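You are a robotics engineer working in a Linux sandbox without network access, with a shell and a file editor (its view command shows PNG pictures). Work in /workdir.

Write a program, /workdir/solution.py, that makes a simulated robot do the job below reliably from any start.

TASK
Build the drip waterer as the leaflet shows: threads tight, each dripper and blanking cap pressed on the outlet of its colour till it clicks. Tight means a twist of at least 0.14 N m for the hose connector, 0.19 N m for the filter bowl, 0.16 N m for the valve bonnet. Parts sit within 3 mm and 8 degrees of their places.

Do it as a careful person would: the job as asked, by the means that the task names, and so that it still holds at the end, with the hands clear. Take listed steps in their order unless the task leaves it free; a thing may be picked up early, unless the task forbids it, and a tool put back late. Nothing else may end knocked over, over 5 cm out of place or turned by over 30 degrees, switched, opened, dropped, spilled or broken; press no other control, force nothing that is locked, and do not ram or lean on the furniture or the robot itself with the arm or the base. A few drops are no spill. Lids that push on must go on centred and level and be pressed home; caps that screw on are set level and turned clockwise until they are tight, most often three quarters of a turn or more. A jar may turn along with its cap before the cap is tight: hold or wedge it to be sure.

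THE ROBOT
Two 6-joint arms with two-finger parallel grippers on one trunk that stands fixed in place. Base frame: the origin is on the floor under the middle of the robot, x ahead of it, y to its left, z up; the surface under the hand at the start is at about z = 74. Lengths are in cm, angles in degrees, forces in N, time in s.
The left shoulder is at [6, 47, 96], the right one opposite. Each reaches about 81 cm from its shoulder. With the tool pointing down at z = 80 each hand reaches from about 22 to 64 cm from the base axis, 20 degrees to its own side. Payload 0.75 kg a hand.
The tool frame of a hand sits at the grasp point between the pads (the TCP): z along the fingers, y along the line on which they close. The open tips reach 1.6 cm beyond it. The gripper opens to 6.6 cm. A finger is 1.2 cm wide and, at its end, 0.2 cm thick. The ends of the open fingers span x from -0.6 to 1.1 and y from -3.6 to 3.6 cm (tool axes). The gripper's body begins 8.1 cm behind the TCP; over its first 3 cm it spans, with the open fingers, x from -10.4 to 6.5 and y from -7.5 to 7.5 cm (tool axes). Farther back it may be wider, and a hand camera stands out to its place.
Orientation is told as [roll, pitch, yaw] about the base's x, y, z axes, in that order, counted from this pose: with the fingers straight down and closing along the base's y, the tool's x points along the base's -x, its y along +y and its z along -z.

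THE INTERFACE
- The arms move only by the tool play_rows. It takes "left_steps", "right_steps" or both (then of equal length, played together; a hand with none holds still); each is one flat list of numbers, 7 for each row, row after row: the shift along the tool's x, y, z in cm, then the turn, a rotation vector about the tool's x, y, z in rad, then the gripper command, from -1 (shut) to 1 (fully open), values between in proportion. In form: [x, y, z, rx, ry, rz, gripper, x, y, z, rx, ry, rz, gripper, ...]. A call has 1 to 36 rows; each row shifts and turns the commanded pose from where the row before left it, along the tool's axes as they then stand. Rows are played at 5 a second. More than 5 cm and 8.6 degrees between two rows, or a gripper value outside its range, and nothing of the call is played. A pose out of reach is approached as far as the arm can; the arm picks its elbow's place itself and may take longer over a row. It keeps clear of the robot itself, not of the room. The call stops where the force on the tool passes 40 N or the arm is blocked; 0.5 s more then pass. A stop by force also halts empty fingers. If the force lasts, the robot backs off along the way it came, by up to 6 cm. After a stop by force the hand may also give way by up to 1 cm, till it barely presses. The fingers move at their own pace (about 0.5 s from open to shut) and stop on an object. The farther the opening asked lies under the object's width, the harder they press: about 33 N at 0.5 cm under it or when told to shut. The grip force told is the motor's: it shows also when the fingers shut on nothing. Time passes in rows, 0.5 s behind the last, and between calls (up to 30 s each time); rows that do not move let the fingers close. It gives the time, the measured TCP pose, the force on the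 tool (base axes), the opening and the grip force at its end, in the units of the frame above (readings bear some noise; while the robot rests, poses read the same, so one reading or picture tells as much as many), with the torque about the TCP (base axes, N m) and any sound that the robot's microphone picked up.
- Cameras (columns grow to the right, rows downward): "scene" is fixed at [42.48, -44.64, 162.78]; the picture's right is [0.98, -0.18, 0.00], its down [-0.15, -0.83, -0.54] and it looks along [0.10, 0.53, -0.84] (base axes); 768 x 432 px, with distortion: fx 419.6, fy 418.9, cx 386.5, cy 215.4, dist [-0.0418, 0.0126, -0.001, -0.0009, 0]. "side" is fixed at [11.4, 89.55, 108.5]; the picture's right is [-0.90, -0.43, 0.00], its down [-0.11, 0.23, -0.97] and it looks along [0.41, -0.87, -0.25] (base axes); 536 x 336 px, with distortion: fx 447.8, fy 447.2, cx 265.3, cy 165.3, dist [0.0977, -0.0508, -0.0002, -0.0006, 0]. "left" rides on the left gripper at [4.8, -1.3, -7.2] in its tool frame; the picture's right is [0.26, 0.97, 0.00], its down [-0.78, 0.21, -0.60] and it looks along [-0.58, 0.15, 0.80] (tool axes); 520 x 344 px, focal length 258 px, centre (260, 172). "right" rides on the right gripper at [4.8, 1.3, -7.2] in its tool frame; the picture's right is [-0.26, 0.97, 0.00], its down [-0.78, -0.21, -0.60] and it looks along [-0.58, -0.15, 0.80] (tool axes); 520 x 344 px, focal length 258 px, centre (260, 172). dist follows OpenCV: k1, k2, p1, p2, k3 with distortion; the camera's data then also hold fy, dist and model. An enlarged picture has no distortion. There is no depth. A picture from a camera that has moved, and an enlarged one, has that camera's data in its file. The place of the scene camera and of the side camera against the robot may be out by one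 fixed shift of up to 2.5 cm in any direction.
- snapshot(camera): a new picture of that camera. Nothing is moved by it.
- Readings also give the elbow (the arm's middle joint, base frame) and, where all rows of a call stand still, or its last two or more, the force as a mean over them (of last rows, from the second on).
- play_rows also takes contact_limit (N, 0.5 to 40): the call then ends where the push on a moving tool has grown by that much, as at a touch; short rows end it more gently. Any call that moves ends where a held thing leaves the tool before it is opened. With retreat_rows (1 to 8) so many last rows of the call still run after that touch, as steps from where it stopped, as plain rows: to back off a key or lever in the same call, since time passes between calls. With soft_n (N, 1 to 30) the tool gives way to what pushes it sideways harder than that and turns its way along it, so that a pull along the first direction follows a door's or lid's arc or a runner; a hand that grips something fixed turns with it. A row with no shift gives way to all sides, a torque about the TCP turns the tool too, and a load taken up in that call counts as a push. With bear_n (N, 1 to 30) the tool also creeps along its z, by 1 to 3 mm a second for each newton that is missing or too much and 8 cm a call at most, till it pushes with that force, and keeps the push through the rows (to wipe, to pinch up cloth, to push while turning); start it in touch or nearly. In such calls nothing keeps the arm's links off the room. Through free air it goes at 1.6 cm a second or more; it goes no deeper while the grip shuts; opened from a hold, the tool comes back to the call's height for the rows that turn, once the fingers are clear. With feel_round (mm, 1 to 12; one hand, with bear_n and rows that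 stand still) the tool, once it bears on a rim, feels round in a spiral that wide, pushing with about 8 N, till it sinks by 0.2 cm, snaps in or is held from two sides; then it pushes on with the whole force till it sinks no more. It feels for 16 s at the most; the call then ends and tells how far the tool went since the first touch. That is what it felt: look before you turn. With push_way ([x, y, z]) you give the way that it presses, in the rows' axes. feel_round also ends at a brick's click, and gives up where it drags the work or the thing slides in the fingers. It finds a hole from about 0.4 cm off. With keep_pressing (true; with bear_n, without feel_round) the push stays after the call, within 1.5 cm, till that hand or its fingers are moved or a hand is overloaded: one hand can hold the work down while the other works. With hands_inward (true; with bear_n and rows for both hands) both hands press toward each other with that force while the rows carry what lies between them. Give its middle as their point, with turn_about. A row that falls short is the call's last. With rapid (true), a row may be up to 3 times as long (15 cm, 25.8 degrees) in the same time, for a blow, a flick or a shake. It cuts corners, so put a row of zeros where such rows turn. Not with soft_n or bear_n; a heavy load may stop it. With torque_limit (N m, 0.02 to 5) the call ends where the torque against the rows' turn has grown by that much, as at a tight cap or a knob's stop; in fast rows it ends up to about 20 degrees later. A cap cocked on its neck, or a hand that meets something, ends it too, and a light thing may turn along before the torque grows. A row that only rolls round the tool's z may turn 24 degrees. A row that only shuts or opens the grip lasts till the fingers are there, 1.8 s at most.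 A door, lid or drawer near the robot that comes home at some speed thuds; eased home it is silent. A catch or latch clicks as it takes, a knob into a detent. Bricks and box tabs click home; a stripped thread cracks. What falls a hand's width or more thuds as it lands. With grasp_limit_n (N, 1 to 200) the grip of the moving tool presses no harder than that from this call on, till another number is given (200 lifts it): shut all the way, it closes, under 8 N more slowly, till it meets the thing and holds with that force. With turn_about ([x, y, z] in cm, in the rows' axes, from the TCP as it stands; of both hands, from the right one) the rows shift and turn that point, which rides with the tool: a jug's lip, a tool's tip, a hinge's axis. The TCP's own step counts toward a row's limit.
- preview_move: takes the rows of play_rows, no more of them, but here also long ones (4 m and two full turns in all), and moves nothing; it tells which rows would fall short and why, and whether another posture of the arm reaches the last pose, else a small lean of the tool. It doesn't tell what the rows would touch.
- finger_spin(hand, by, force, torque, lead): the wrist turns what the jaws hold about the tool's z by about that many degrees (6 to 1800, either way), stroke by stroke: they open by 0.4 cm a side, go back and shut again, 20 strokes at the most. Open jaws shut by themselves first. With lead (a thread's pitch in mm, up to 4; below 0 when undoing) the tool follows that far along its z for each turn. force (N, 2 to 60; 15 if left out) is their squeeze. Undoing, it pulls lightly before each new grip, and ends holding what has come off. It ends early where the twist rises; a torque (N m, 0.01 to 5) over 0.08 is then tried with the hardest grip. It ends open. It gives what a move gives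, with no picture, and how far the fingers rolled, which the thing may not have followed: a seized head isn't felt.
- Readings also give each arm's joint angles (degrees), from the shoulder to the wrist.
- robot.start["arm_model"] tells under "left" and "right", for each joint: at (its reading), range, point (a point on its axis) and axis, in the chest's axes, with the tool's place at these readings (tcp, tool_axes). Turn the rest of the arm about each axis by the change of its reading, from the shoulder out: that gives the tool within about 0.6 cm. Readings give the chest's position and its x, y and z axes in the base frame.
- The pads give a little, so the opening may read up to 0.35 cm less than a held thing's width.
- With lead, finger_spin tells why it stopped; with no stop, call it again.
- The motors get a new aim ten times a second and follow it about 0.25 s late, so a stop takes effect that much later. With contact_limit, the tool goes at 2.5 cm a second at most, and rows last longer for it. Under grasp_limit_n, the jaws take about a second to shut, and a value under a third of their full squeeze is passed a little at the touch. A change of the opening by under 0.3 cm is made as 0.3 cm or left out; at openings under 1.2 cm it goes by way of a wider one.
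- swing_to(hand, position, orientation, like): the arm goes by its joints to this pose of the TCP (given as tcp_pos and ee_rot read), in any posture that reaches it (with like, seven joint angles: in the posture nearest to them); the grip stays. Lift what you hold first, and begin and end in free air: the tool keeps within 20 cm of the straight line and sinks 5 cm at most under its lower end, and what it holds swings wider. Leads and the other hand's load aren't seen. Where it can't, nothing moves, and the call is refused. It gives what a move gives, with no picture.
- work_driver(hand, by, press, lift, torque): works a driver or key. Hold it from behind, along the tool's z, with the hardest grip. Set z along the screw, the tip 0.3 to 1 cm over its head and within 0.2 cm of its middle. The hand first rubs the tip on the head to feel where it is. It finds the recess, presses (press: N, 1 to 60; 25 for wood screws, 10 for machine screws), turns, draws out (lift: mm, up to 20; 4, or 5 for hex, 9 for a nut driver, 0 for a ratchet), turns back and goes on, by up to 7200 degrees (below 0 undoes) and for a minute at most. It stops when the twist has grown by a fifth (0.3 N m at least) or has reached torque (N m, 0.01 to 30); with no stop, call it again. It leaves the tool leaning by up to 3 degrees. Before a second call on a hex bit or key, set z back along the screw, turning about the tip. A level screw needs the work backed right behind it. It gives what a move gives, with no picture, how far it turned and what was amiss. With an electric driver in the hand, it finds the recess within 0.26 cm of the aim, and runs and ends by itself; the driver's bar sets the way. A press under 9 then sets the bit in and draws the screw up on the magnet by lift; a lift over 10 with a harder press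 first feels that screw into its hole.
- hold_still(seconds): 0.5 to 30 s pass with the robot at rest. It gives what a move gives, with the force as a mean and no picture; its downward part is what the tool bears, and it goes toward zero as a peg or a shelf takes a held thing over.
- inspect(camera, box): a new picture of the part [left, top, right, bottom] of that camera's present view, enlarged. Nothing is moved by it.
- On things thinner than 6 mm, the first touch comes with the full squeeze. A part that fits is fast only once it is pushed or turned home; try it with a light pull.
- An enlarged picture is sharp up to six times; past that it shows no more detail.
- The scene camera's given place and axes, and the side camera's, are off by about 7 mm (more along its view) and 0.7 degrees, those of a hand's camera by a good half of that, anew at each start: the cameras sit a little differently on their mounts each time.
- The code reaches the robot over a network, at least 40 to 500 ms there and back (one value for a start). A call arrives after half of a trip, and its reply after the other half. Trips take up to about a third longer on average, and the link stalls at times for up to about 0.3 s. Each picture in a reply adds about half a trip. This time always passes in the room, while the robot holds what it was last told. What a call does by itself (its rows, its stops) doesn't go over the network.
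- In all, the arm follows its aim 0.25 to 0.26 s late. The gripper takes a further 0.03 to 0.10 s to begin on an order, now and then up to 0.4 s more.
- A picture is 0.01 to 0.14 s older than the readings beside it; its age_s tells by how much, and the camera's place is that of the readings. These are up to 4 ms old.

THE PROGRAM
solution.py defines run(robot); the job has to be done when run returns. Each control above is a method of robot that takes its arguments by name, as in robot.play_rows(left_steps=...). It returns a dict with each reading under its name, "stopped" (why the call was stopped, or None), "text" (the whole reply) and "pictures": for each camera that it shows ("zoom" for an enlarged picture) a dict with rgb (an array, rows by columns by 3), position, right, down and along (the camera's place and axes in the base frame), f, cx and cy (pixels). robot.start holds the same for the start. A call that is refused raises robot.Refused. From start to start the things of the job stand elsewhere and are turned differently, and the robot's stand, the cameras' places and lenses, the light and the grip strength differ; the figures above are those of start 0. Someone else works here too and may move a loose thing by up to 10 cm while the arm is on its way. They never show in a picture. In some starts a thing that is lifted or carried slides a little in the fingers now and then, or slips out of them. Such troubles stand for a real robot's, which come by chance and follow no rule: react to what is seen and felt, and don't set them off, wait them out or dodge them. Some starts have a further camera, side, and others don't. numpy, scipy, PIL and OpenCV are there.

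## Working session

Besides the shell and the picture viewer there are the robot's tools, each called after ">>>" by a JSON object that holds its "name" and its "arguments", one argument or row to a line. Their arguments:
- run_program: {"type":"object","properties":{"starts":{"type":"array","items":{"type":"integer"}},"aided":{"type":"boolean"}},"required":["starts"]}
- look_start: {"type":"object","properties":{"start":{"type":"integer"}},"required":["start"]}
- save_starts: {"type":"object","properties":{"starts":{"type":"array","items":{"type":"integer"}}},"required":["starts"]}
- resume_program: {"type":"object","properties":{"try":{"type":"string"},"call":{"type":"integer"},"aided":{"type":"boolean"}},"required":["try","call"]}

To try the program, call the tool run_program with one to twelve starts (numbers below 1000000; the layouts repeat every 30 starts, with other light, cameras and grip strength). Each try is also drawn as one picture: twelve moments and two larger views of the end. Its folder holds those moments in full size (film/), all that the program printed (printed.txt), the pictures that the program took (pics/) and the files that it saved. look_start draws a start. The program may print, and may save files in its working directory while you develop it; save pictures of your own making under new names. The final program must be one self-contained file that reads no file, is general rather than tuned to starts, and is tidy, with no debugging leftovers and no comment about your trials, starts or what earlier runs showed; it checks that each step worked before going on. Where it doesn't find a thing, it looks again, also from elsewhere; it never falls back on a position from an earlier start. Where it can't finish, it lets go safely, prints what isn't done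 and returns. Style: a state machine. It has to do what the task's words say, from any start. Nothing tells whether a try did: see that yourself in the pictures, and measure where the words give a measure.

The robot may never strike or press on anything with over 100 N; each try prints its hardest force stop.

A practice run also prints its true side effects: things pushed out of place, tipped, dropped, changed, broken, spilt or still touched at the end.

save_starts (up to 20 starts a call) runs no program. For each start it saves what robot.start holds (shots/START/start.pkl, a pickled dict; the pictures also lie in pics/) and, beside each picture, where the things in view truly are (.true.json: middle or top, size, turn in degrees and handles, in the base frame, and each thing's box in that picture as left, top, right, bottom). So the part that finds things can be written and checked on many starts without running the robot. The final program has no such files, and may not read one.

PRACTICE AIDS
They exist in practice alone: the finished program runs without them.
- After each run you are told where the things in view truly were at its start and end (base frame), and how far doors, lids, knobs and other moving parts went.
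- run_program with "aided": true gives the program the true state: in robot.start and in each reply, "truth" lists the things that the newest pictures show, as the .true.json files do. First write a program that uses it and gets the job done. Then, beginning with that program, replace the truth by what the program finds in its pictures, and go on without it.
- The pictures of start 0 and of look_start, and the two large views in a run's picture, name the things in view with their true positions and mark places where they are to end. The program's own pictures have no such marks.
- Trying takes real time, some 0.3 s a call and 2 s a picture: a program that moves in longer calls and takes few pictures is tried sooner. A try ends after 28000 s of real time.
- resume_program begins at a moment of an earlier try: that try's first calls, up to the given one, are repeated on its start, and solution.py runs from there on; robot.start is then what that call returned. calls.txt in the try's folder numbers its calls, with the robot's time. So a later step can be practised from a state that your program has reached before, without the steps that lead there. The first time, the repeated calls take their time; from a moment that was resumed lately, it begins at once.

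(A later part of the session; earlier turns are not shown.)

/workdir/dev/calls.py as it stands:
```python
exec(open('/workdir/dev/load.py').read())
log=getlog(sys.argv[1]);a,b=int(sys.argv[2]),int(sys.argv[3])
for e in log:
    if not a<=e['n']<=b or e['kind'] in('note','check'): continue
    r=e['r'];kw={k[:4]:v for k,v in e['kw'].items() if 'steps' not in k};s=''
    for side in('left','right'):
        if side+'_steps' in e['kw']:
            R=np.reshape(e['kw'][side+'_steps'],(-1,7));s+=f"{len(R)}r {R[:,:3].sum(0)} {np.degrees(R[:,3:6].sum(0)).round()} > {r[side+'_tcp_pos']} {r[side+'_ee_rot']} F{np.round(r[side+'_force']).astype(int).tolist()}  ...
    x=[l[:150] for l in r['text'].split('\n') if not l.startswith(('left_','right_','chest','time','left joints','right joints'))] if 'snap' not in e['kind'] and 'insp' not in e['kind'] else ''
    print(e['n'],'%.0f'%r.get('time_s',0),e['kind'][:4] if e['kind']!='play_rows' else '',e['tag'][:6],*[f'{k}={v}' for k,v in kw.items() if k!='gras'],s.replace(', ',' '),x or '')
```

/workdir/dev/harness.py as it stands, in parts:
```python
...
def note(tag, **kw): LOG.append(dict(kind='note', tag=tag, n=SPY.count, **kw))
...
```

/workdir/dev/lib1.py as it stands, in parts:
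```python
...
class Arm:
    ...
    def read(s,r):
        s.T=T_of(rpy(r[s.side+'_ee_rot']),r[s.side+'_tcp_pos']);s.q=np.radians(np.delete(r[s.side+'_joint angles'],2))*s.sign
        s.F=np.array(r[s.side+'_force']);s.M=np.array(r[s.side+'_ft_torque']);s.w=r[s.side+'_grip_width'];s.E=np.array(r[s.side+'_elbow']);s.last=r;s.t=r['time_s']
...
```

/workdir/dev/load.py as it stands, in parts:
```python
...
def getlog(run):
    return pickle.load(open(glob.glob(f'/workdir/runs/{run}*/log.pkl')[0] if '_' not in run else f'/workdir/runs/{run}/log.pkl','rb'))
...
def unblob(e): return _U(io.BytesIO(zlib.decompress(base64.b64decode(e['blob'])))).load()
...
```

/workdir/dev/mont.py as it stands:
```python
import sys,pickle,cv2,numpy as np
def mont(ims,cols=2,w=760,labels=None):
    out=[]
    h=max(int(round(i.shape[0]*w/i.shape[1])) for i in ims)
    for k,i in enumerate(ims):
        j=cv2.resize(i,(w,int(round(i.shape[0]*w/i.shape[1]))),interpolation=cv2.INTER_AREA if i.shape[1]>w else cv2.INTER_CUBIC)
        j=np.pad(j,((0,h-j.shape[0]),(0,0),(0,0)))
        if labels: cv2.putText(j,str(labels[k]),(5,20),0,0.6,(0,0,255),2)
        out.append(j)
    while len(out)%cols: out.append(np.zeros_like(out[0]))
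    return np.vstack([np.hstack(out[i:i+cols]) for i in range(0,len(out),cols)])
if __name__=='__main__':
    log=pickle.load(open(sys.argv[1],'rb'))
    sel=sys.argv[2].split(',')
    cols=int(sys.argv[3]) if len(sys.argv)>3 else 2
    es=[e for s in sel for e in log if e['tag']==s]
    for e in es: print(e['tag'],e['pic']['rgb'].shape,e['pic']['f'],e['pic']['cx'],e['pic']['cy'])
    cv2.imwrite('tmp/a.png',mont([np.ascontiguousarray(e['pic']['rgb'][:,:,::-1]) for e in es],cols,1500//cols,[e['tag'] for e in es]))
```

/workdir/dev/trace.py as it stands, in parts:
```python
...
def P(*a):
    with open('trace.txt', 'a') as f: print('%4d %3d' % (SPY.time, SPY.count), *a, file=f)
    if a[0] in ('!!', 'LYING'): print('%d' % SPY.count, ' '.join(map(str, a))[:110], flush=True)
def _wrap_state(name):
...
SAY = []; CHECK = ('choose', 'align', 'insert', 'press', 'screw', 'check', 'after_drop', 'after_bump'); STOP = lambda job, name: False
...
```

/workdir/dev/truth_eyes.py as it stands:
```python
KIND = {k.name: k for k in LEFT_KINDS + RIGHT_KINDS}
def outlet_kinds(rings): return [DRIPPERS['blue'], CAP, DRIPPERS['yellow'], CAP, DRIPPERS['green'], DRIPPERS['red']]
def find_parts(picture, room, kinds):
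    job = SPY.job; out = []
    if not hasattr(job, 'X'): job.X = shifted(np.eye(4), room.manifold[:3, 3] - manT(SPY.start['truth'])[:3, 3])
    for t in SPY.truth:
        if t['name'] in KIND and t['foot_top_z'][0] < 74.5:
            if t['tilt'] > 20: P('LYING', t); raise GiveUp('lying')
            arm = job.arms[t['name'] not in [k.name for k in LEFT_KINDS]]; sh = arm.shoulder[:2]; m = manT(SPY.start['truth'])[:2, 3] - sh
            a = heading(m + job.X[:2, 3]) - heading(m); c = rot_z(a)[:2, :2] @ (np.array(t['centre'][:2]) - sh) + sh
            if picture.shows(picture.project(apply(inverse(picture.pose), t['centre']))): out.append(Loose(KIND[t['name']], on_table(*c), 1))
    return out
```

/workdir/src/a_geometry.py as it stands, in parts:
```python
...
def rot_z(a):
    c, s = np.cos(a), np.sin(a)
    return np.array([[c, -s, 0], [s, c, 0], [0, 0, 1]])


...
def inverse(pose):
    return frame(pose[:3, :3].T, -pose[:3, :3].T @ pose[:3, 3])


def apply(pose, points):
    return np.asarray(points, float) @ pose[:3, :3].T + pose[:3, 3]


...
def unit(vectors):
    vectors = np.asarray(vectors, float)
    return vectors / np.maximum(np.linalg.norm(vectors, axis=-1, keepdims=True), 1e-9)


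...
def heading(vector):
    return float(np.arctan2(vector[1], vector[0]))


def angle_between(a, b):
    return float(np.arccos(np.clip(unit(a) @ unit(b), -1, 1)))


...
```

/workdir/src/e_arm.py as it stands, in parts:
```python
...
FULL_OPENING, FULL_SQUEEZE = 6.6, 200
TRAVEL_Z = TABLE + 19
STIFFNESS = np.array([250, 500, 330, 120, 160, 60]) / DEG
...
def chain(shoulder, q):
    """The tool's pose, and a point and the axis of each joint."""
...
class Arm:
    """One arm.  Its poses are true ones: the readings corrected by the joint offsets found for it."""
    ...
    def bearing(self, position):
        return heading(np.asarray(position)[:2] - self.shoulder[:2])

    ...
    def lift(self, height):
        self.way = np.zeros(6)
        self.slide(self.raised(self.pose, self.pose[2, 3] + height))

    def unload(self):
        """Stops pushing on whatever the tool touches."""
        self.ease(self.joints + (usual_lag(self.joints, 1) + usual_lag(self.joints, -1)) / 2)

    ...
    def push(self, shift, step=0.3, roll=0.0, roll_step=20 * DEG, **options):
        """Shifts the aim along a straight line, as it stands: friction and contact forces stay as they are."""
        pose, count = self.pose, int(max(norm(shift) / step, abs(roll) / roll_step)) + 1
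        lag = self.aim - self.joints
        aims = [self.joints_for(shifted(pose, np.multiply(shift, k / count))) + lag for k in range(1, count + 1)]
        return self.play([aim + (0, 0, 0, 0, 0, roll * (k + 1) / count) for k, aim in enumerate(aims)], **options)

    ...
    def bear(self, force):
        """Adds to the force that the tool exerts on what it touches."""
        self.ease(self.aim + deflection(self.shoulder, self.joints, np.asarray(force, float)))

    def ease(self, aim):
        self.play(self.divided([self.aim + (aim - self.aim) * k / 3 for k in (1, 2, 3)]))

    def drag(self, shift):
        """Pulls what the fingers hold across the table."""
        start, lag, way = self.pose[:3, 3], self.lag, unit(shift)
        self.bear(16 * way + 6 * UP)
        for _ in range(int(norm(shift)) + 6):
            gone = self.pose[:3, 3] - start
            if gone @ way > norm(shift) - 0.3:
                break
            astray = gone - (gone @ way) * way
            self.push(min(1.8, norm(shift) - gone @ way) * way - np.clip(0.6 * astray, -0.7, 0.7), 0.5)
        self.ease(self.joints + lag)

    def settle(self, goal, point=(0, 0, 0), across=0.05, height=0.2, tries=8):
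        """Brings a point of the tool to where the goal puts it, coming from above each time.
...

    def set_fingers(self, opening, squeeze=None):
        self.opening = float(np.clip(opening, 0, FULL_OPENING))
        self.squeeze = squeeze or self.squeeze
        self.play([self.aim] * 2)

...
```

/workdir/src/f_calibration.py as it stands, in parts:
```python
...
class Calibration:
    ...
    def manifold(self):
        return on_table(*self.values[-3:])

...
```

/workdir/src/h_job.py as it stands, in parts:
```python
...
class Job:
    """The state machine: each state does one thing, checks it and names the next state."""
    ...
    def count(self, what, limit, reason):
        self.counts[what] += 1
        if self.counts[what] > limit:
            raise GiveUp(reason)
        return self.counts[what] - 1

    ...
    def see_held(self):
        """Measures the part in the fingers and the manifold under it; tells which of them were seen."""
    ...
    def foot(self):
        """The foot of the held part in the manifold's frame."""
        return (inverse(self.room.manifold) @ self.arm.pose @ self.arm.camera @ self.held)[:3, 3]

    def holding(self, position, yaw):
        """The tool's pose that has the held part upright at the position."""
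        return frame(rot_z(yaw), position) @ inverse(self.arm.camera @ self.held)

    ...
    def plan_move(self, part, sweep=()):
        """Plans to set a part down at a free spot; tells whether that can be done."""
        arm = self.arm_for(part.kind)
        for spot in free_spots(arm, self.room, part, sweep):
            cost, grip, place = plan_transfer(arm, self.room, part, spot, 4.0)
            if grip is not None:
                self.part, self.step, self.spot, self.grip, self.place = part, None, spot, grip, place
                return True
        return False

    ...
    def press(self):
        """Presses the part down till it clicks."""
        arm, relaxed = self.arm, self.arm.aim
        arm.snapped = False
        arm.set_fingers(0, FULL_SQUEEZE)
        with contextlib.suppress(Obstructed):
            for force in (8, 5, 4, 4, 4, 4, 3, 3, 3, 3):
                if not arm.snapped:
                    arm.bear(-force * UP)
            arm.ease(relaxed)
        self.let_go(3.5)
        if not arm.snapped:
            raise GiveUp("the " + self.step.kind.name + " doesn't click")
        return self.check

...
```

```bash
cd /workdir; python3 dev/calls.py 022_start8 72 83 | grep -v " snap " | cut -c1-220; echo;  python3 dev/calls.py 021_start5 149 160 | grep -v " snap "| cut -c1-220; python3 - <<'E'
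exec(open('/workdir/dev/load.py').read())
for run in('022_start8','022_start11','021_start5'):
    log=getlog(run)
    cs=[e for e in log if e['kind']=='check']
    for e in cs[:7]:
        job,_=unblob(e)
        if job.pull_plan:
            arm,pose,op,shift,sweep=job.pull_plan
            print(run,e['n'],arm.side,'tcp in M',(inverse(sweep[0])@pose)[:3,3],'tilt',angle_between(pose[:3,2],-UP)/DEG,'shift',shift,'in tool',pose[:3,:3].T@unit(shift),'op',op)
E
```

```text
72 123  pull  9r [ 0.   -0.08 -0.22] [ 0. -0. -0.] > [56.12 17.0 83.3] [-2.1 -1.0 -51.5] F[4 -2 3] M-0.04 w6.59 g0 
73 124  pull  1r [0. 0. 0.] [0. 0. 0.] > [56.1 17.0 83.26] [-2.1 -1.0 -51.5] F[4 -2 4] M0.0 w6.59 g0 
75 127  pull  8r [0.11 0.11 3.18] [-0.  0. -0.] > [56.11 16.97 80.29] [-2.0 -1.2 -51.3] F[3 -1 2] M0.03 w6.59 g0 
76 128  pull  1r [0.01 0.01 0.25] [-0.  0. -0.] > [56.1 16.96 80.03] [-2.0 -1.2 -51.3] F[2 -2 3] M-0.02 w6.59 g0 
77 129  pull  1r [0.   0.   0.09] [-0.  0. -0.] > [56.09 16.97 79.94] [-2.0 -1.2 -51.3] F[2 -1 3] M0.0 w6.59 g0 
78 130  pull  2r [0. 0. 0.] [0. 0. 0.] > [56.1 16.95 79.8] [-2.0 -1.3 -51.4] F[10 -6 9] M-0.04 w5.36 g33 
79 131  pull  3r [-1.47 -4.26 -0.39] [ 2. -1.  3.] > [55.77 16.82 79.86] [-2.4 -0.7 -51.0] F[-1 19 0] M0.2 w5.38 g33 
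80 133  pull  4r [-0.08 -1.81  0.17] [ 0.  0. -0.] > [55.44 16.73 79.84] [-2.2 -0.9 -50.5] F[27 6 6] M-0.06 w5.35 g33 
81 134  pull  4r [-0.1  -1.81  0.17] [ 0.  0. -0.] > [54.96 16.58 79.87] [-2.2 -1.0 -49.5] F[30 9 6] M-0.2 w5.35 g33 
82 136  pull  4r [-0.17 -1.82  0.19] [ 0.  0. -0.] > [54.49 16.5 79.85] [-2.2 -1.0 -48.4] F[-2 0 -2] M0.03 w5.33 g33 ['stops so far: 1', 'stopped in row 4 (left hand): the arm was blocked; the commanded pose is now the m
83 138  pull  2r [0. 0. 0.] [0. 0. 0.] > [54.51 16.5 79.91] [-2.2 -1.0 -48.4] F[-11 7 -1] M0.0 w6.59 g0 ['stops so far: 1']

149 263  pull y 6r [-0.29 -0.2  -0.31] [-0. -0. -0.] > [56.59 25.06 83.12] [-0.7 -0.9 -71.3] F[-2 2 2] M-0.01 w6.61 g0 
150 264  pull y 1r [0. 0. 0.] [0. 0. 0.] > [56.52 25.03 83.0] [-0.8 -0.8 -71.3] F[-5 2 2] M-0.01 w6.61 g0 
152 267  pull y 7r [0.05 0.06 3.04] [-0.  0. -0.] > [56.52 25.0 80.14] [-1.0 -0.6 -71.3] F[0 0 4] M-0.01 w6.61 g0 
153 268  pull y 1r [0.   0.   0.25] [-0.  0. -0.] > [56.55 24.99 79.9] [-0.9 -0.7 -71.3] F[3 -2 4] M-0.05 w6.61 g0 
154 270  pull y 2r [0. 0. 0.] [0. 0. 0.] > [56.62 25.06 79.83] [-0.9 -0.8 -71.2] F[0 1 6] M0.03 w5.32 g32 
155 271  pull y 3r [-2.56 -2.79 -0.23] [ 2. -1.  2.] > [56.58 25.03 79.87] [-0.8 -0.8 -71.2] F[27 6 5] M0.05 w5.32 g33 
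156 273  pull y 4r [-0.59 -1.69  0.13] [ 0.  0. -0.] > [55.68 24.51 79.79] [-0.7 -0.7 -69.8] F[24 9 3] M0.32 w5.32 g34 
157 275  pull y 4r [-0.66 -1.67  0.09] [ 0.  0. -0.] > [54.55 23.93 79.8] [-1.1 -0.5 -68.7] F[25 9 4] M0.39 w5.32 g33 
158 276  pull y 4r [-0.8  -1.62  0.09] [ 0.  0. -0.] > [53.79 23.6 79.79] [-1.2 -0.6 -67.7] F[26 12 4] M0.35 w5.32 g34 
159 279  pull y 4r [-0.91 -1.6   0.09] [ 0.  0. -0.] > [53.38 23.52 79.77] [-1.2 -0.4 -66.8] F[2 -3 -1] M0.02 w5.32 g33 ['stops so far: 1', 'stopped in row 4 (left hand): the arm was blocked; the commanded pose is now th
160 280  pull y 2r [0. 0. 0.] [0. 0. 0.] > [53.38 23.52 79.76] [-1.2 -0.5 -66.8] F[2 -1 1] M0.06 w6.61 g0 ['stops so far: 1']
022_start8 94 left tcp in M [-8.   0.   5.9] tilt 0.0 shift [-5.36 -4.5   0.  ] in tool [ 0. -1.  0.] op 6.6
022_start8 121 left tcp in M [-8.   0.   5.9] tilt 0.0 shift [-4.6  -3.86  0.  ] in tool [ 0. -1.  0.] op 6.6
022_start8 146 left tcp in M [-8.   0.   5.9] tilt 0.0 shift [-3.83 -3.21  0.  ] in tool [ 0. -1.  0.] op 6.6
022_start8 172 left tcp in M [-8.   0.   5.9] tilt 0.0 shift [-1.37 -3.76  0.  ] in tool [-0.34 -0.94  0.  ] op 6.6
022_start8 178 left tcp in M [-8.   0.   5.9] tilt 0.0 shift [-1.37 -3.76  0.  ] in tool [-0.34 -0.94  0.  ] op 6.6
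022_start11 96 left tcp in M [-1.54 -0.09  5.97] tilt 19.999999999999993 shift [-7.79 -4.5   0.  ] in tool [ 0.16 -0.98 -0.06] op 5.300000000000001
022_start11 122 left tcp in M [-1.44 -0.09  5.97] tilt 14.0 shift [-6.06 -3.5   0.  ] in tool [ 0.33 -0.94 -0.08] op 5.300000000000001
022_start11 147 left tcp in M [-1.35 -0.05  5.95] tilt 7.999999999999981 shift [-3.06 -2.57  0.  ] in tool [ 0.17 -0.98 -0.02] op 5.300000000000001
022_start11 175 left tcp in M [-1.35 -0.04  5.95] tilt 7.999999999999981 shift [-3.46 -2.    0.  ] in tool [ 0.34 -0.94 -0.05] op 5.300000000000001
022_start11 180 left tcp in M [-1.35 -0.04  5.95] tilt 7.999999999999981 shift [-3.46 -2.    0.  ] in tool [ 0.34 -0.94 -0.05] op 5.300000000000001
021_start5 118 left tcp in M [-8.   0.   5.9] tilt 0.0 shift [-11.49  -9.64   0.  ] in tool [-0.34 -0.94  0.  ] op 6.6
021_start5 144 left tcp in M [-8.   0.   5.9] tilt 0.0 shift [-11.49  -9.64   0.  ] in tool [-0.34 -0.94  0.  ] op 6.6
021_start5 171 left tcp in M [-8.   0.   5.9] tilt 0.0 shift [-11.49  -9.64   0.  ] in tool [-0.34 -0.94  0.  ] op 6.6
021_start5 200 left tcp in M [-8.   0.   5.9] tilt 0.0 shift [-8.43 -7.07  0.  ] in tool [-0.17 -0.98  0.  ] op 6.6
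021_start5 216 left tcp in M [-8.   0.   5.9] tilt 0.0 shift [-8.43 -7.07  0.  ] in tool [-0.17 -0.98  0.  ] op 6.6
```

```bash
cd /workdir; python3 - <<'E'
def sub(f,a,b):
    s=open(f).read();assert s.count(a)==1,(f,a,s.count(a));open(f,'w').write(s.replace(a,b))
sub('src/e_arm.py','''    def set_fingers(self''','''    def comb(self, point, level, width):
        """Rests a point lightly on what is under it, and combs outward till it sinks below the level.

        The wrist does the sweeping, as it has the least friction."""
        pose, pivots, axes = chain(self.base, self.joints + self.offsets)
        place, used = apply(pose, point), np.eye(6)[[1, 3, 4]]
        rates, out = used @ np.cross(axes, place - pivots), unit((place - self.shoulder) * (1, 1, 0))
        outward, sideways = np.linalg.solve(rates.T, np.transpose([out, np.cross(UP, out)])).T @ used
        start = self.aim + used[0] * (level - 0.25 - place[2]) / rates[0, 2]
        self.ease(start)
        for sweep in range(int(2 * width / COMB_PITCH) + 1):
            if apply(self.pose, point)[2] > level:
                self.play([start + outward * COMB_PITCH * (sweep + t) + sideways * (width + 0.08) * np.sin(2 * np.pi * t)
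                           for t in np.arange(1, 11) / 10])
        return apply(self.pose, point)[2] < level

    def set_fingers(self''')
sub('src/e_arm.py','''TRAVEL_Z = TABLE + 19''','''TRAVEL_Z, COMB_PITCH = TABLE + 19, 0.11''')
sub('src/e_arm.py','''        start, lag, way = self.pose[:3, 3], self.lag, unit(shift)
        self.bear(16 * way + 6 * UP)''','''        start, way = self.pose[:3, 3], unit(shift)
        self.unload()
        self.bear(12 * way + 14 * UP)''')
sub('src/e_arm.py','''        self.ease(self.joints + lag)
''','''        self.unload()
''')
sub('src/h_job.py','''        arm, relaxed = self.arm, self.arm.aim
        arm.snapped = False
        arm.set_fingers(0, FULL_SQUEEZE)
        with contextlib.suppress(Obstructed):
            for force in (8, 5, 4, 4, 4, 4, 3, 3, 3, 3):
                if not arm.snapped:
                    arm.bear(-force * UP)
            arm.ease(relaxed)
''','''        arm = self.arm
        with contextlib.suppress(Obstructed):
            for force in (6, 5, 4, 4, 4, 4, 3, 3, 3, 3):
                if not arm.snapped:
                    arm.bear(-force * UP)
''')
sub('dev/trace.py',"if a[0] in ('!!', 'LYING')","if str(a[0]) in ('!!', 'LYING')")
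E
cat > tmp/exp_ins.py <<'E'
_ls = leaflet_steps
def leaflet_steps(k):
    s = _ls(k)
    for t in s: t.stage -= 10 * (t.stage >= 7)
    return sorted(s, key=lambda t: t.stage)
STOP = lambda job, name: name == 'check' and len(job.steps) <= 6
def insert(self):
    arm, step = self.arm, self.step; rng = np.random.default_rng(SPY.count)
    aim = np.append(step.seat[:2], step.entry); arm.snapped = False
    for k in range(8):
        out = self.room.manifold[:3, :3].T @ rot_z(arm.bearing(arm.pose[:3, 3]))[:, 0]
        off = np.append(rng.uniform(-.08, .08, 2), 0.35) - 0.14 * out
        pt = (arm.camera @ self.held)[:3, 3]
        arm.settle(self.holding(apply(self.room.manifold, aim + off), heading(self.place[:, 0])), pt, across=0.1, height=0.15, tries=4)
        self.see_held(); f = [self.foot() - aim]; F = [arm.force]; pt = (arm.camera @ self.held)[:3, 3]; H = self.grip @ arm.camera @ self.held
        def play(*a, **kw):
            r = Arm.play(arm, *a, **kw); f.append(self.foot() - aim); F.append(arm.force); return r
        arm.play = play
        ok = arm.comb(pt, TABLE + step.entry - 0.3, 0.22)
        del arm.play
        self.see_held(); H2 = self.grip @ arm.camera @ self.held
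        note('try', f=np.array(f), F=np.array(F), k=step.kind.name, H=H, H2=H2, g=self.foot() - aim, M=self.room.manifold, yaw=arm.bearing(arm.pose[:3, 3]), ok=ok, tilt=angle_between(arm.pose[:3, 2], -UP) / DEG)
        SAY.clear()
        if ok and k >= 2: break
        arm.lift(1.2 - f[-1][2]); self.see_held()
    arm.push((step.rest - self.foot()[2] - 0.1) * UP, 0.25); P('down', self.foot() - aim, arm.force)
    return self.press
Job.insert = insert
E
cat > tmp/tries.py <<'E'
exec(open('/workdir/dev/load.py').read())
for run in sys.argv[1:]:
    log=getlog(run);last=None
    for e in log:
        if e['kind']=='note' and e['tag']=='try':
            R=rot_z(heading(e['M'][:,0])-e['yaw']);f=e['f']@R.T;g=R@e['g']
            print(run[9:],e['k'][:4],'t%2d'%e['tilt'],'%5.2f %5.2f %4.2f |'%tuple(f[0]),' '.join('%4d/%2d'%(100*x[2],F[2]) for x,F in zip(f[1:],e['F'][1:])).ljust(48),'IN' if e['ok'] else '  ','%5.2f %5.2f'%tuple(f[-1][:2]),'seen %5.2f %5.2f %5.2f'%tuple(g),'p %.1f %.1f'%(e['H'][0,2]/DEG,e['H2'][0,2]/DEG))
E
dev/build.sh dev/harness.py dev/truth_eyes.py dev/trace.py tmp/exp_ins.py
```

```text
1836 solution.py
```

>>> {"name": "run_program", "arguments": {
  "starts": [2,26,8,11],
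  "aided": true
}}

```text
start 2: the program ran to its end; ended at 249 s after 179 calls; force stops 1, the hardest at 40 N; side effects: none; picture: runs/023_start2/film.png
truly, at the start (base frame, cm): drip manifold middle [51.2, 9.6, 77.5], turned -89.0 degrees; filter screen middle [37.4, 35.7, 76.6], turned -84.0 degrees; valve piston middle [67.4, 31.6, 75.7], turned -56.0 degrees; valve spring middle [54.5, 41.6, 75.0], turned -55.0 degrees; filter bowl middle [52.9, 49.8, 77.1], turned -105.0 degrees; valve bonnet middle [65.1, 51.5, 76.5], turned -92.0 degrees; hose connector middle [46.9, 36.9, 76.1], turned -118.0 degrees; blue dripper middle [59.4, -22.1, 75.5], turned -108.0 degrees; yellow dripper middle [48.2, -13.4, 75.5], turned -118.0 degrees; green dripper middle [47.6, -28.2, 75.5], turned -120.0 degrees; red dripper middle [41.5, -11.4, 75.5], turned -67.0 degrees; blanking cap middle [55.8, -17.4, 74.9], turned -102.0 degrees; blanking cap middle [55.2, -31.1, 74.9], turned -73.0 degrees
truly, at the end (base frame, cm): drip manifold middle [43.2, 9.4, 77.5], turned -82.0 degrees; filter screen middle [37.4, 35.7, 76.6], turned -84.0 degrees; valve piston middle [67.4, 31.6, 75.7], turned -56.0 degrees; valve spring middle [54.5, 41.6, 75.0], turned -55.0 degrees; filter bowl middle [52.9, 49.8, 77.1], turned -105.0 degrees; valve bonnet middle [65.1, 51.5, 76.5], turned -92.0 degrees; hose connector middle [46.9, 36.9, 76.1], turned -118.0 degrees; blue dripper middle [46.6, 4.9, 81.5], turned -83.0 degrees; yellow dripper middle [48.2, -13.4, 75.5], turned -118.0 degrees; green dripper middle [47.6, -28.2, 75.5], turned -120.0 degrees; red dripper middle [41.5, -11.4, 75.5], turned -67.0 degrees; blanking cap middle [55.8,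 -17.4, 74.9], turned -102.0 degrees; blanking cap middle [55.2, -31.1, 74.9], turned -73.0 degrees
175 !! press blue dripper GiveUp the blue dripper doesn't click
Not finished: the blue dripper doesn't click. Not done: blue dripper, yellow dripper, green dripper, red dripper, blanking cap, blanking cap, filter screen, filter bowl, valve piston, valve spring, valve bonnet, hose connector.
left: 12 {'states': 13, 'surveys': 1, 'pulls': 1, 'approaches': 1}

start 26: the program ran to its end; ended at 885 s after 553 calls; force stops 1, the hardest at 40 N; side effects: none; picture: runs/023_start26/film.png
truly, at the start (base frame, cm): drip manifold middle [49.4, 15.0, 77.5], turned -86.0 degrees; filter screen middle [55.1, 40.6, 76.6], turned -98.0 degrees; valve piston middle [63.3, 40.8, 75.7], turned -96.0 degrees; valve spring middle [53.4, 50.9, 75.0], turned -125.0 degrees; filter bowl middle [40.2, 54.9, 77.1], turned -57.0 degrees; valve bonnet middle [68.5, 54.6, 76.5], turned -116.0 degrees; hose connector middle [36.2, 27.8, 76.1], turned -130.0 degrees; blue dripper middle [64.0, -14.6, 75.5], turned -129.0 degrees; yellow dripper middle [36.4, -4.5, 75.5], turned -71.0 degrees; green dripper middle [39.8, -14.6, 75.5], turned -73.0 degrees; red dripper middle [48.7, -12.0, 75.5], turned -92.0 degrees; blanking cap middle [56.8, -11.9, 74.9], turned -61.0 degrees; blanking cap middle [51.5, -20.6, 74.9], turned -85.0 degrees
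truly, at the end (base frame, cm): drip manifold middle [42.9, 9.6, 77.5], turned -80.0 degrees; filter screen middle [55.1, 40.6, 76.6], turned -98.0 degrees; valve piston middle [63.3, 40.8, 75.7], turned -96.0 degrees; valve spring middle [53.4, 50.9, 75.0], turned -125.0 degrees; filter bowl middle [40.2, 54.9, 77.1], turned -57.0 degrees; valve bonnet middle [68.5, 54.6, 76.5], turned -116.0 degrees; hose connector middle [45.0, 41.6, 76.1], turned -105.0 degrees; blue dripper middle [46.3, 5.1, 81.4], turned -110.0 degrees; yellow dripper middle [47.8, -4.0, 81.4], turned -32.0 degrees; green dripper middle [41.9, -0.3, 81.4], turned -63.0 degrees; red dripper middle [42.7, -4.9, 81.4], turned -77.0 degrees; blanking cap middle [56.8, -11.9, 74.9], turned -61.0 degrees; blanking cap middle [41.2, 4.2, 80.8], turned -54.0 degrees
549 !! press blanking cap GiveUp the blanking cap doesn't click
Not finished: the blanking cap doesn't click. Not done: blanking cap, blanking cap, filter screen, filter bowl, valve piston, valve spring, valve bonnet, hose connector.
left: 8 {'states': 53, 'surveys': 2, 'moves': 1, 'approaches': 7, 'pulls': 1}

start 8: the program ran to its end; ended at 546 s after 334 calls; force stops 0; side effects: dw basil on the floor; picture: runs/023_start8/film.png
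truly, at the start (base frame, cm): drip manifold middle [56.4, 9.0, 77.5], turned -88.0 degrees; filter screen middle [63.2, 46.2, 76.6], turned -56.0 degrees; valve piston middle [54.9, 35.6, 75.7], turned -73.0 degrees; valve spring middle [45.7, 37.4, 75.0], turned -96.0 degrees; filter bowl middle [37.8, 50.1, 77.1], turned -92.0 degrees; valve bonnet middle [54.7, 53.9, 76.5], turned -115.0 degrees; hose connector middle [43.4, 30.5, 76.1], turned -119.0 degrees; blue dripper middle [44.1, -21.9, 75.5], turned -84.0 degrees; yellow dripper middle [39.2, -4.8, 75.5], turned -104.0 degrees; green dripper middle [52.0, -28.1, 75.5], turned -78.0 degrees; red dripper middle [61.9, -24.9, 75.5], turned -71.0 degrees; blanking cap middle [62.3, -14.7, 74.9], turned -109.0 degrees; blanking cap middle [57.4, -25.6, 74.9], turned -77.0 degrees
truly, at the end (base frame, cm): drip manifold middle [46.4, 7.0, 77.5], turned -81.0 degrees; filter screen middle [63.2, 46.2, 76.6], turned -56.0 degrees; valve piston middle [54.9, 35.6, 75.7], turned -73.0 degrees; valve spring middle [45.7, 37.4, 75.0], turned -96.0 degrees; filter bowl middle [37.8, 50.1, 77.1], turned -92.0 degrees; valve bonnet middle [54.7, 53.9, 76.5], turned -115.0 degrees; hose connector middle [43.4, 30.5, 76.1], turned -119.0 degrees; blue dripper middle [49.8, 2.5, 81.4], turned -29.0 degrees; yellow dripper middle [13.9, -39.9, 1.2], turned 141.0 degrees; green dripper middle [45.4, -2.9, 81.4], turned -54.0 degrees; red dripper middle [61.9, -24.9, 75.5], turned -71.0 degrees; blanking cap middle [62.3, -14.7, 74.9], turned -109.0 degrees; blanking cap middle [57.4, -25.6, 74.9], turned -77.0 degrees
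330 !! press yellow dripper GiveUp the yellow dripper doesn't click
Not finished: the yellow dripper doesn't click. Not done: yellow dripper, red dripper, blanking cap, blanking cap, filter screen, filter bowl, valve piston, valve spring, valve bonnet, hose connector.
left: 10 {'states': 29, 'surveys': 1, 'pulls': 1, 'approaches': 3}

start 11: the program ran to its end; ended at 1195 s after 670 calls; force stops 0; side effects: none; picture: runs/023_start11/film.png
truly, at the start (base frame, cm): drip manifold middle [58.0, 6.8, 77.5], turned -65.0 degrees; filter screen middle [63.2, 32.9, 76.6], turned -110.0 degrees; valve piston middle [56.2, 29.9, 75.7], turned -120.0 degrees; valve spring middle [51.3, 44.9, 75.0], turned -96.0 degrees; filter bowl middle [47.0, 51.4, 77.1], turned -69.0 degrees; valve bonnet middle [56.5, 53.6, 76.5], turned -81.0 degrees; hose connector middle [39.5, 33.1, 76.1], turned -94.0 degrees; blue dripper middle [66.1, -25.1, 75.5], turned -84.0 degrees; yellow dripper middle [47.1, -16.2, 75.5], turned -81.0 degrees; green dripper middle [61.0, -19.2, 75.5], turned -88.0 degrees; red dripper middle [59.0, -26.0, 75.5], turned -88.0 degrees; blanking cap middle [51.9, -16.3, 74.9], turned -52.0 degrees; blanking cap middle [54.1, -27.5, 74.9], turned -85.0 degrees
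truly, at the end (base frame, cm): drip manifold middle [46.1, 5.2, 77.5], turned -60.0 degrees; filter screen middle [63.2, 32.9, 76.6], turned -110.0 degrees; valve piston middle [56.2, 29.9, 75.7], turned -120.0 degrees; valve spring middle [51.3, 44.9, 75.0], turned -96.0 degrees; filter bowl middle [47.0, 51.4, 77.1], turned -69.0 degrees; valve bonnet middle [56.5, 53.6, 76.5], turned -81.0 degrees; hose connector middle [39.5, 33.1, 76.1], turned -94.0 degrees; blue dripper middle [50.8, 2.1, 81.4], turned -64.0 degrees; yellow dripper middle [55.3, -5.9, 81.4], turned -67.0 degrees; green dripper middle [48.5, -4.4, 81.4], turned -53.0 degrees; red dripper middle [50.8, -8.4, 81.4], turned -48.0 degrees; blanking cap middle [53.1, -1.9, 80.7], turned -78.0 degrees; blanking cap middle [46.3, -0.4, 80.7], turned -57.0 degrees
567 !! press blanking cap Dropped stopped in row 3 (right hand): the held thing left the tool; the commanded pose 
667 !! survey blanking cap GiveUp parts can't be found
Not finished: parts can't be found. Not done: blanking cap, filter screen, filter bowl, valve piston, valve spring, valve bonnet, hose connector.
left: 7 {'states': 69, 'surveys': 6, 'pulls': 2, 'approaches': 7, 'drops': 1}
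```

```bash
cd /workdir; python3 tmp/tries.py 023_start2 023_start26 023_start8 023_start11; grep -h "press\|down " runs/023_*/trace.txt | cut -c1-170
```

```text
2 blue t25 -0.14  0.04 0.29 |  -13/ 3  -19/ 2  -31/ 1                          IN -0.14 -0.07 seen -0.11 -0.03 -0.36 p 0.1 -0.1
2 blue t25 -0.16  0.09 0.19 |  -14/ 3  -23/ 4  -39/ 1                          IN -0.15 -0.06 seen -0.12 -0.04 -0.42 p 0.1 -0.2
2 blue t25 -0.11  0.04 0.36 |  -14/ 3  -18/ 2  -39/ 2                          IN -0.14 -0.03 seen -0.13 -0.01 -0.46 p -0.0 0.1
26 blue t31 -0.26  0.04 0.34 |   -9/ 3  -19/ 3  -29/ 3  -43/ 2                  IN -0.12 -0.03 seen -0.11  0.00 -0.39 p -1.4 -1.8
26 blue t26 -0.29 -0.07 -0.02 |  -14/ 2  -20/ 1  -20/ 1  -21/ 2  -18/ 2  -38/ 3  IN -0.00 -0.06 seen  0.00 -0.04 -0.36 p -7.0 -6.9
26 blue t21 -0.08 -0.03 0.30 |  -28/ 4  -73/ 0                                  IN -0.10 -0.01 seen -0.10 -0.01 -0.71 p -10.0 -10.5
26 gree t 6 -0.09  0.05 0.30 |  -13/ 2  -70/-1                                  IN -0.15  0.00 seen -0.13  0.02 -0.69 p -0.8 -1.2
26 gree t 5 -0.18  0.02 0.12 |   -4/ 5  -19/ 2  -24/ 2  -31/ 1                  IN -0.06 -0.05 seen -0.10 -0.06 -0.31 p 0.3 0.5
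26 gree t 8 -0.12 -0.02 0.48 |  -20/ 4  -39/ 2                                  IN -0.17 -0.01 seen -0.17  0.02 -0.37 p 0.6 0.3
26 red  t 0 -0.24  0.05 0.14 |  -11/ 3  -20/ 5  -38/ 3                          IN -0.08  0.01 seen -0.09  0.02 -0.41 p -1.3 -1.8
26 red  t 3 -0.05  0.16 0.36 |  -21/ 3  -45/ 2                                  IN -0.08 -0.03 seen -0.11 -0.02 -0.47 p -3.2 -3.7
26 red  t 4 -0.01 -0.01 0.42 |  -16/ 6  -42/ 2                                  IN -0.09 -0.03 seen -0.09 -0.03 -0.47 p -3.8 -5.3
26 yell t 7 -0.05  0.10 0.56 |  -10/ 3  -48/ 1                                  IN -0.10  0.02 seen -0.11  0.02 -0.61 p -0.2 -1.8
26 yell t 4 -0.05  0.06 0.49 |  -27/ 5  -97/ 3                                  IN -0.13 -0.01 seen -0.09  0.02 -0.93 p -2.8 -4.4
26 yell t 3 -0.24  0.08 0.45 |  -15/ 5  -18/ 2  -46/ 2                          IN -0.06 -0.02 seen -0.10 -0.02 -0.43 p -4.6 -4.9
26 blan t12 -0.16  0.02 0.25 |  -27/ 2  -57/ 2                                  IN -0.18  0.03 seen -0.18  0.03 -0.58 p -0.3 -0.5
26 blan t13 -0.39  0.15 0.66 |   11/ 5   -1/ 4  -32/ 1                          IN -0.22  0.03 seen -0.18  0.00 -0.33 p -0.5 -0.9
26 blan t12 -0.22 -0.06 0.42 |   -4/ 5  -57/ 2                                  IN -0.19 -0.02 seen -0.19  0.02 -0.55 p -0.9 -1.2
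8 blue t25 -0.09 -0.13 0.39 |  -25/ 2  -51/ 2                                  IN -0.17 -0.05 seen -0.11  0.01 -0.48 p -0.1 -0.3
8 blue t25 -0.11  0.23 0.34 |  -24/ 3  -51/ 2                                  IN -0.15 -0.05 seen -0.12  0.00 -0.59 p -0.4 -0.6
8 blue t24 -0.12  0.03 0.47 |  -19/ 2  -44/ 2                                  IN -0.19 -0.05 seen -0.10  0.00 -0.48 p -0.5 -0.9
8 gree t 7 -0.12  0.02 0.35 |  -22/ 5  -58/ 1                                  IN -0.15 -0.05 seen -0.10 -0.01 -0.58 p 0.1 -0.5
8 gree t 6 -0.13 -0.13 0.45 |  -14/ 4  -54/ 1                                  IN -0.18 -0.05 seen -0.09 -0.01 -0.58 p -1.7 -2.4
8 gree t 5 -0.18 -0.07 0.30 |  -41/ 1                                          IN -0.20 -0.06 seen -0.12 -0.00 -0.40 p -2.5 -3.2
8 yell t 4 -0.26 -0.01 0.27 |  -15/ 3  -65/ 2                                  IN -0.14 -0.09 seen -0.12 -0.00 -0.63 p -4.0 -4.6
8 yell t 1 -1.10  0.34 0.28 |   24/17   23/22   25/18   22/23   16/21   13/21     -0.74  0.19 seen -0.60  0.16  0.05 p -11.9 -13.7
8 yell t19 -7.74  0.08 -2.01 | -119/ 0                                          IN -7.43 -0.06 seen -7.40  0.01 -1.11 p -25.6 -25.5
11 blue t36 -0.14 -0.04 0.24 |   -9/ 5  -21/ 3  -33/ 3                          IN -0.17  0.05 seen -0.11  0.02 -0.41 p -1.0 -1.3
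11 blue t35 -0.21  0.07 0.23 |   -5/ 5   -9/ 5  -37/ 3                          IN -0.14  0.04 seen -0.13  0.01 -0.43 p -2.3 -2.3
11 blue t34 -0.21  0.06 0.31 |   -4/ 4  -19/ 3  -50/ 3                          IN -0.17  0.04 seen -0.14  0.03 -0.60 p -3.5 -4.0
11 gree t18 -0.12 -0.13 0.07 |   -3/ 5  -18/ 3  -47/ 2                          IN -0.15 -0.03 seen -0.13 -0.01 -0.55 p -0.4 -0.9
11 gree t17 -0.28 -0.08 0.21 |   -5/ 6  -16/ 5  -34/ 1                          IN -0.18  0.01 seen -0.14 -0.01 -0.41 p -2.7 -3.2
11 gree t14 -0.18 -0.13 0.13 |   -3/ 4  -16/ 3  -40/ 2                          IN -0.15 -0.02 seen -0.13 -0.04 -0.50 p -4.6 -4.9
11 red  t 8 -0.13  0.03 0.34 |  -11/ 4  -19/ 4  -45/ 1                          IN -0.13 -0.00 seen -0.14 -0.01 -0.43 p 0.6 -0.5
11 red  t 5 -0.13 -0.00 0.44 |   -1/ 5  -35/ 2                                  IN -0.23  0.03 seen -0.18 -0.01 -0.42 p -1.7 -2.8
11 red  t 4 -0.18 -0.06 0.38 |    0/ 3   -9/ 3  -58/ 2                          IN -0.17 -0.02 seen -0.13 -0.01 -0.69 p -4.1 -5.1
11 yell t19 -0.10 -0.10 0.35 |  -20/ 3  -32/ 1                                  IN -0.14  0.03 seen -0.14  0.01 -0.38 p -0.1 -0.2
11 yell t18 -0.08 -0.02 0.30 |  -16/ 0  -26/ 3  -57/ 1                          IN -0.17  0.01 seen -0.12  0.01 -0.63 p -1.0 -1.6
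11 yell t17 -0.19 -0.01 0.31 |   -8/ 3  -20/ 3  -26/ 3  -58/ 3                  IN -0.09 -0.04 seen -0.11 -0.04 -0.67 p -2.1 -2.4
11 blan t 8 -0.36 -0.31 0.39 |   42/10   42/12   40/12   41/ 5   39/12   40/12      0.27 -0.43 seen  0.28 -0.44  0.33 p -2.2 0.4
11 blan t 8 -0.21 -0.10 0.20 |   -7/ 0  -29/ 1  -40/ 1                          IN -0.25  0.02 seen -0.23 -0.01 -0.46 p 0.9 0.7
11 blan t 8 -0.20 -0.03 0.65 |  -20/ 4  -69/ 6                                  IN -0.23  0.01 seen -0.23 -0.01 -0.75 p 0.7 0.6
11 blan t18 -0.02  0.05 0.37 |  -39/ 1                                          IN -0.24  0.02 seen -0.24  0.00 -0.40 p -1.7 -2.2
11 blan t17 -0.01 -0.18 0.61 |    4/ 5  -64/ 1                                  IN -0.22 -0.02 seen -0.23 -0.02 -0.73 p -3.6 -4.2
11 blan t14 -0.21 -0.07 0.23 |    2/ 2  -34/ 3                                  IN -0.19 -0.02 seen -0.19 -0.05 -0.45 p -3.6 -3.6
 372 210 down [ 0.01 -0.18 -1.01] [-0.7 -0.2  3.2]
 379 215 press > check  F10/1 F8/10*
 505 283 down [ 0.04 -0.09 -0.97] [2.8 3.1 3. ]
 513 288 press > check  F11/1 F16/15*
 619 347 down [ 0.02 -0.06 -0.84] [2.5 1.3 3.4]
 632 356 press > check  F14/16 F13/3 F17/6 F20/10 F25/21 F25/10*
 748 418 down [ 0.01 -0.04 -0.73] [1.7 1.7 3.8]
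 757 424 press > check  F11/12 F15/10 F14/20*
 891 493 down [ 0.05 -0.16 -0.71] [3.8 5.1 7.6]
 903 501 press > check  F16/12 F15/2 F18/4 F22/1 F23/4*
1021 564 down [ 0.02 -0.17 -0.85] [ 8.7  8.1 10.9]
1026 567 !! press blanking cap Dropped stopped in row 3 (right hand): the held thing left the tool; the commanded pose is now the measured one
 231 166 down [ 0.1  -0.07 -0.86] [1.3 3.4 3.1]
 241 175 !! press blue dripper GiveUp the blue dripper doesn't click
 172 115 take > set_down w 3.18 held-plan [ 0.07 -0.    0.09] set2:0.03
 193 129 set_down > choose  s0.85 s0.83 set2:0.08
 367 232 down [ 0.06 -0.06 -1.09] [-1.6 -1.2  3.6]
 379 240 press > check  F12/14 F16/20 F14/6 F18/15 F19/20*
 491 309 down [ 0.09 -0.11 -0.92] [3.4 4.7 2.9]
 501 317 press > check  F12/7 F17/12 F19/20 F20/9 F20/17*
 618 391 down [ 0.04  0.02 -1.04] [4.  5.8 7.4]
 627 397 press > check  F14/1 F19/5 F21/18*
 755 471 down [ 0.06 -0.07 -1.06] [ -9.7 -10.1   1. ]
 761 476 press > check  F15/14 F13/6*
 862 538 down [ 0.09 -0.06 -0.96] [1.9 3.8 5.4]
 876 549 !! press blanking cap GiveUp the blanking cap doesn't click
 287 173 down [ 0.18 -0.09 -1.1 ] [-2.9 -1.8  4.8]
 299 182 press > check  F11/3 F12/1 F14/0 F23/22 F17/0 F22/20*
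 391 240 down [ 0.13 -0.07 -1.02] [1.4 0.8 6. ]
 404 250 press > check  F11/6 F16/11 F18/1 F21/4 F23/1 F27/19 F28/24*
 519 317 down [ 3.99 -6.2  -1.06] [-7.7 -6.   0.2]
 537 330 !! press yellow dripper GiveUp the yellow dripper doesn't click
```

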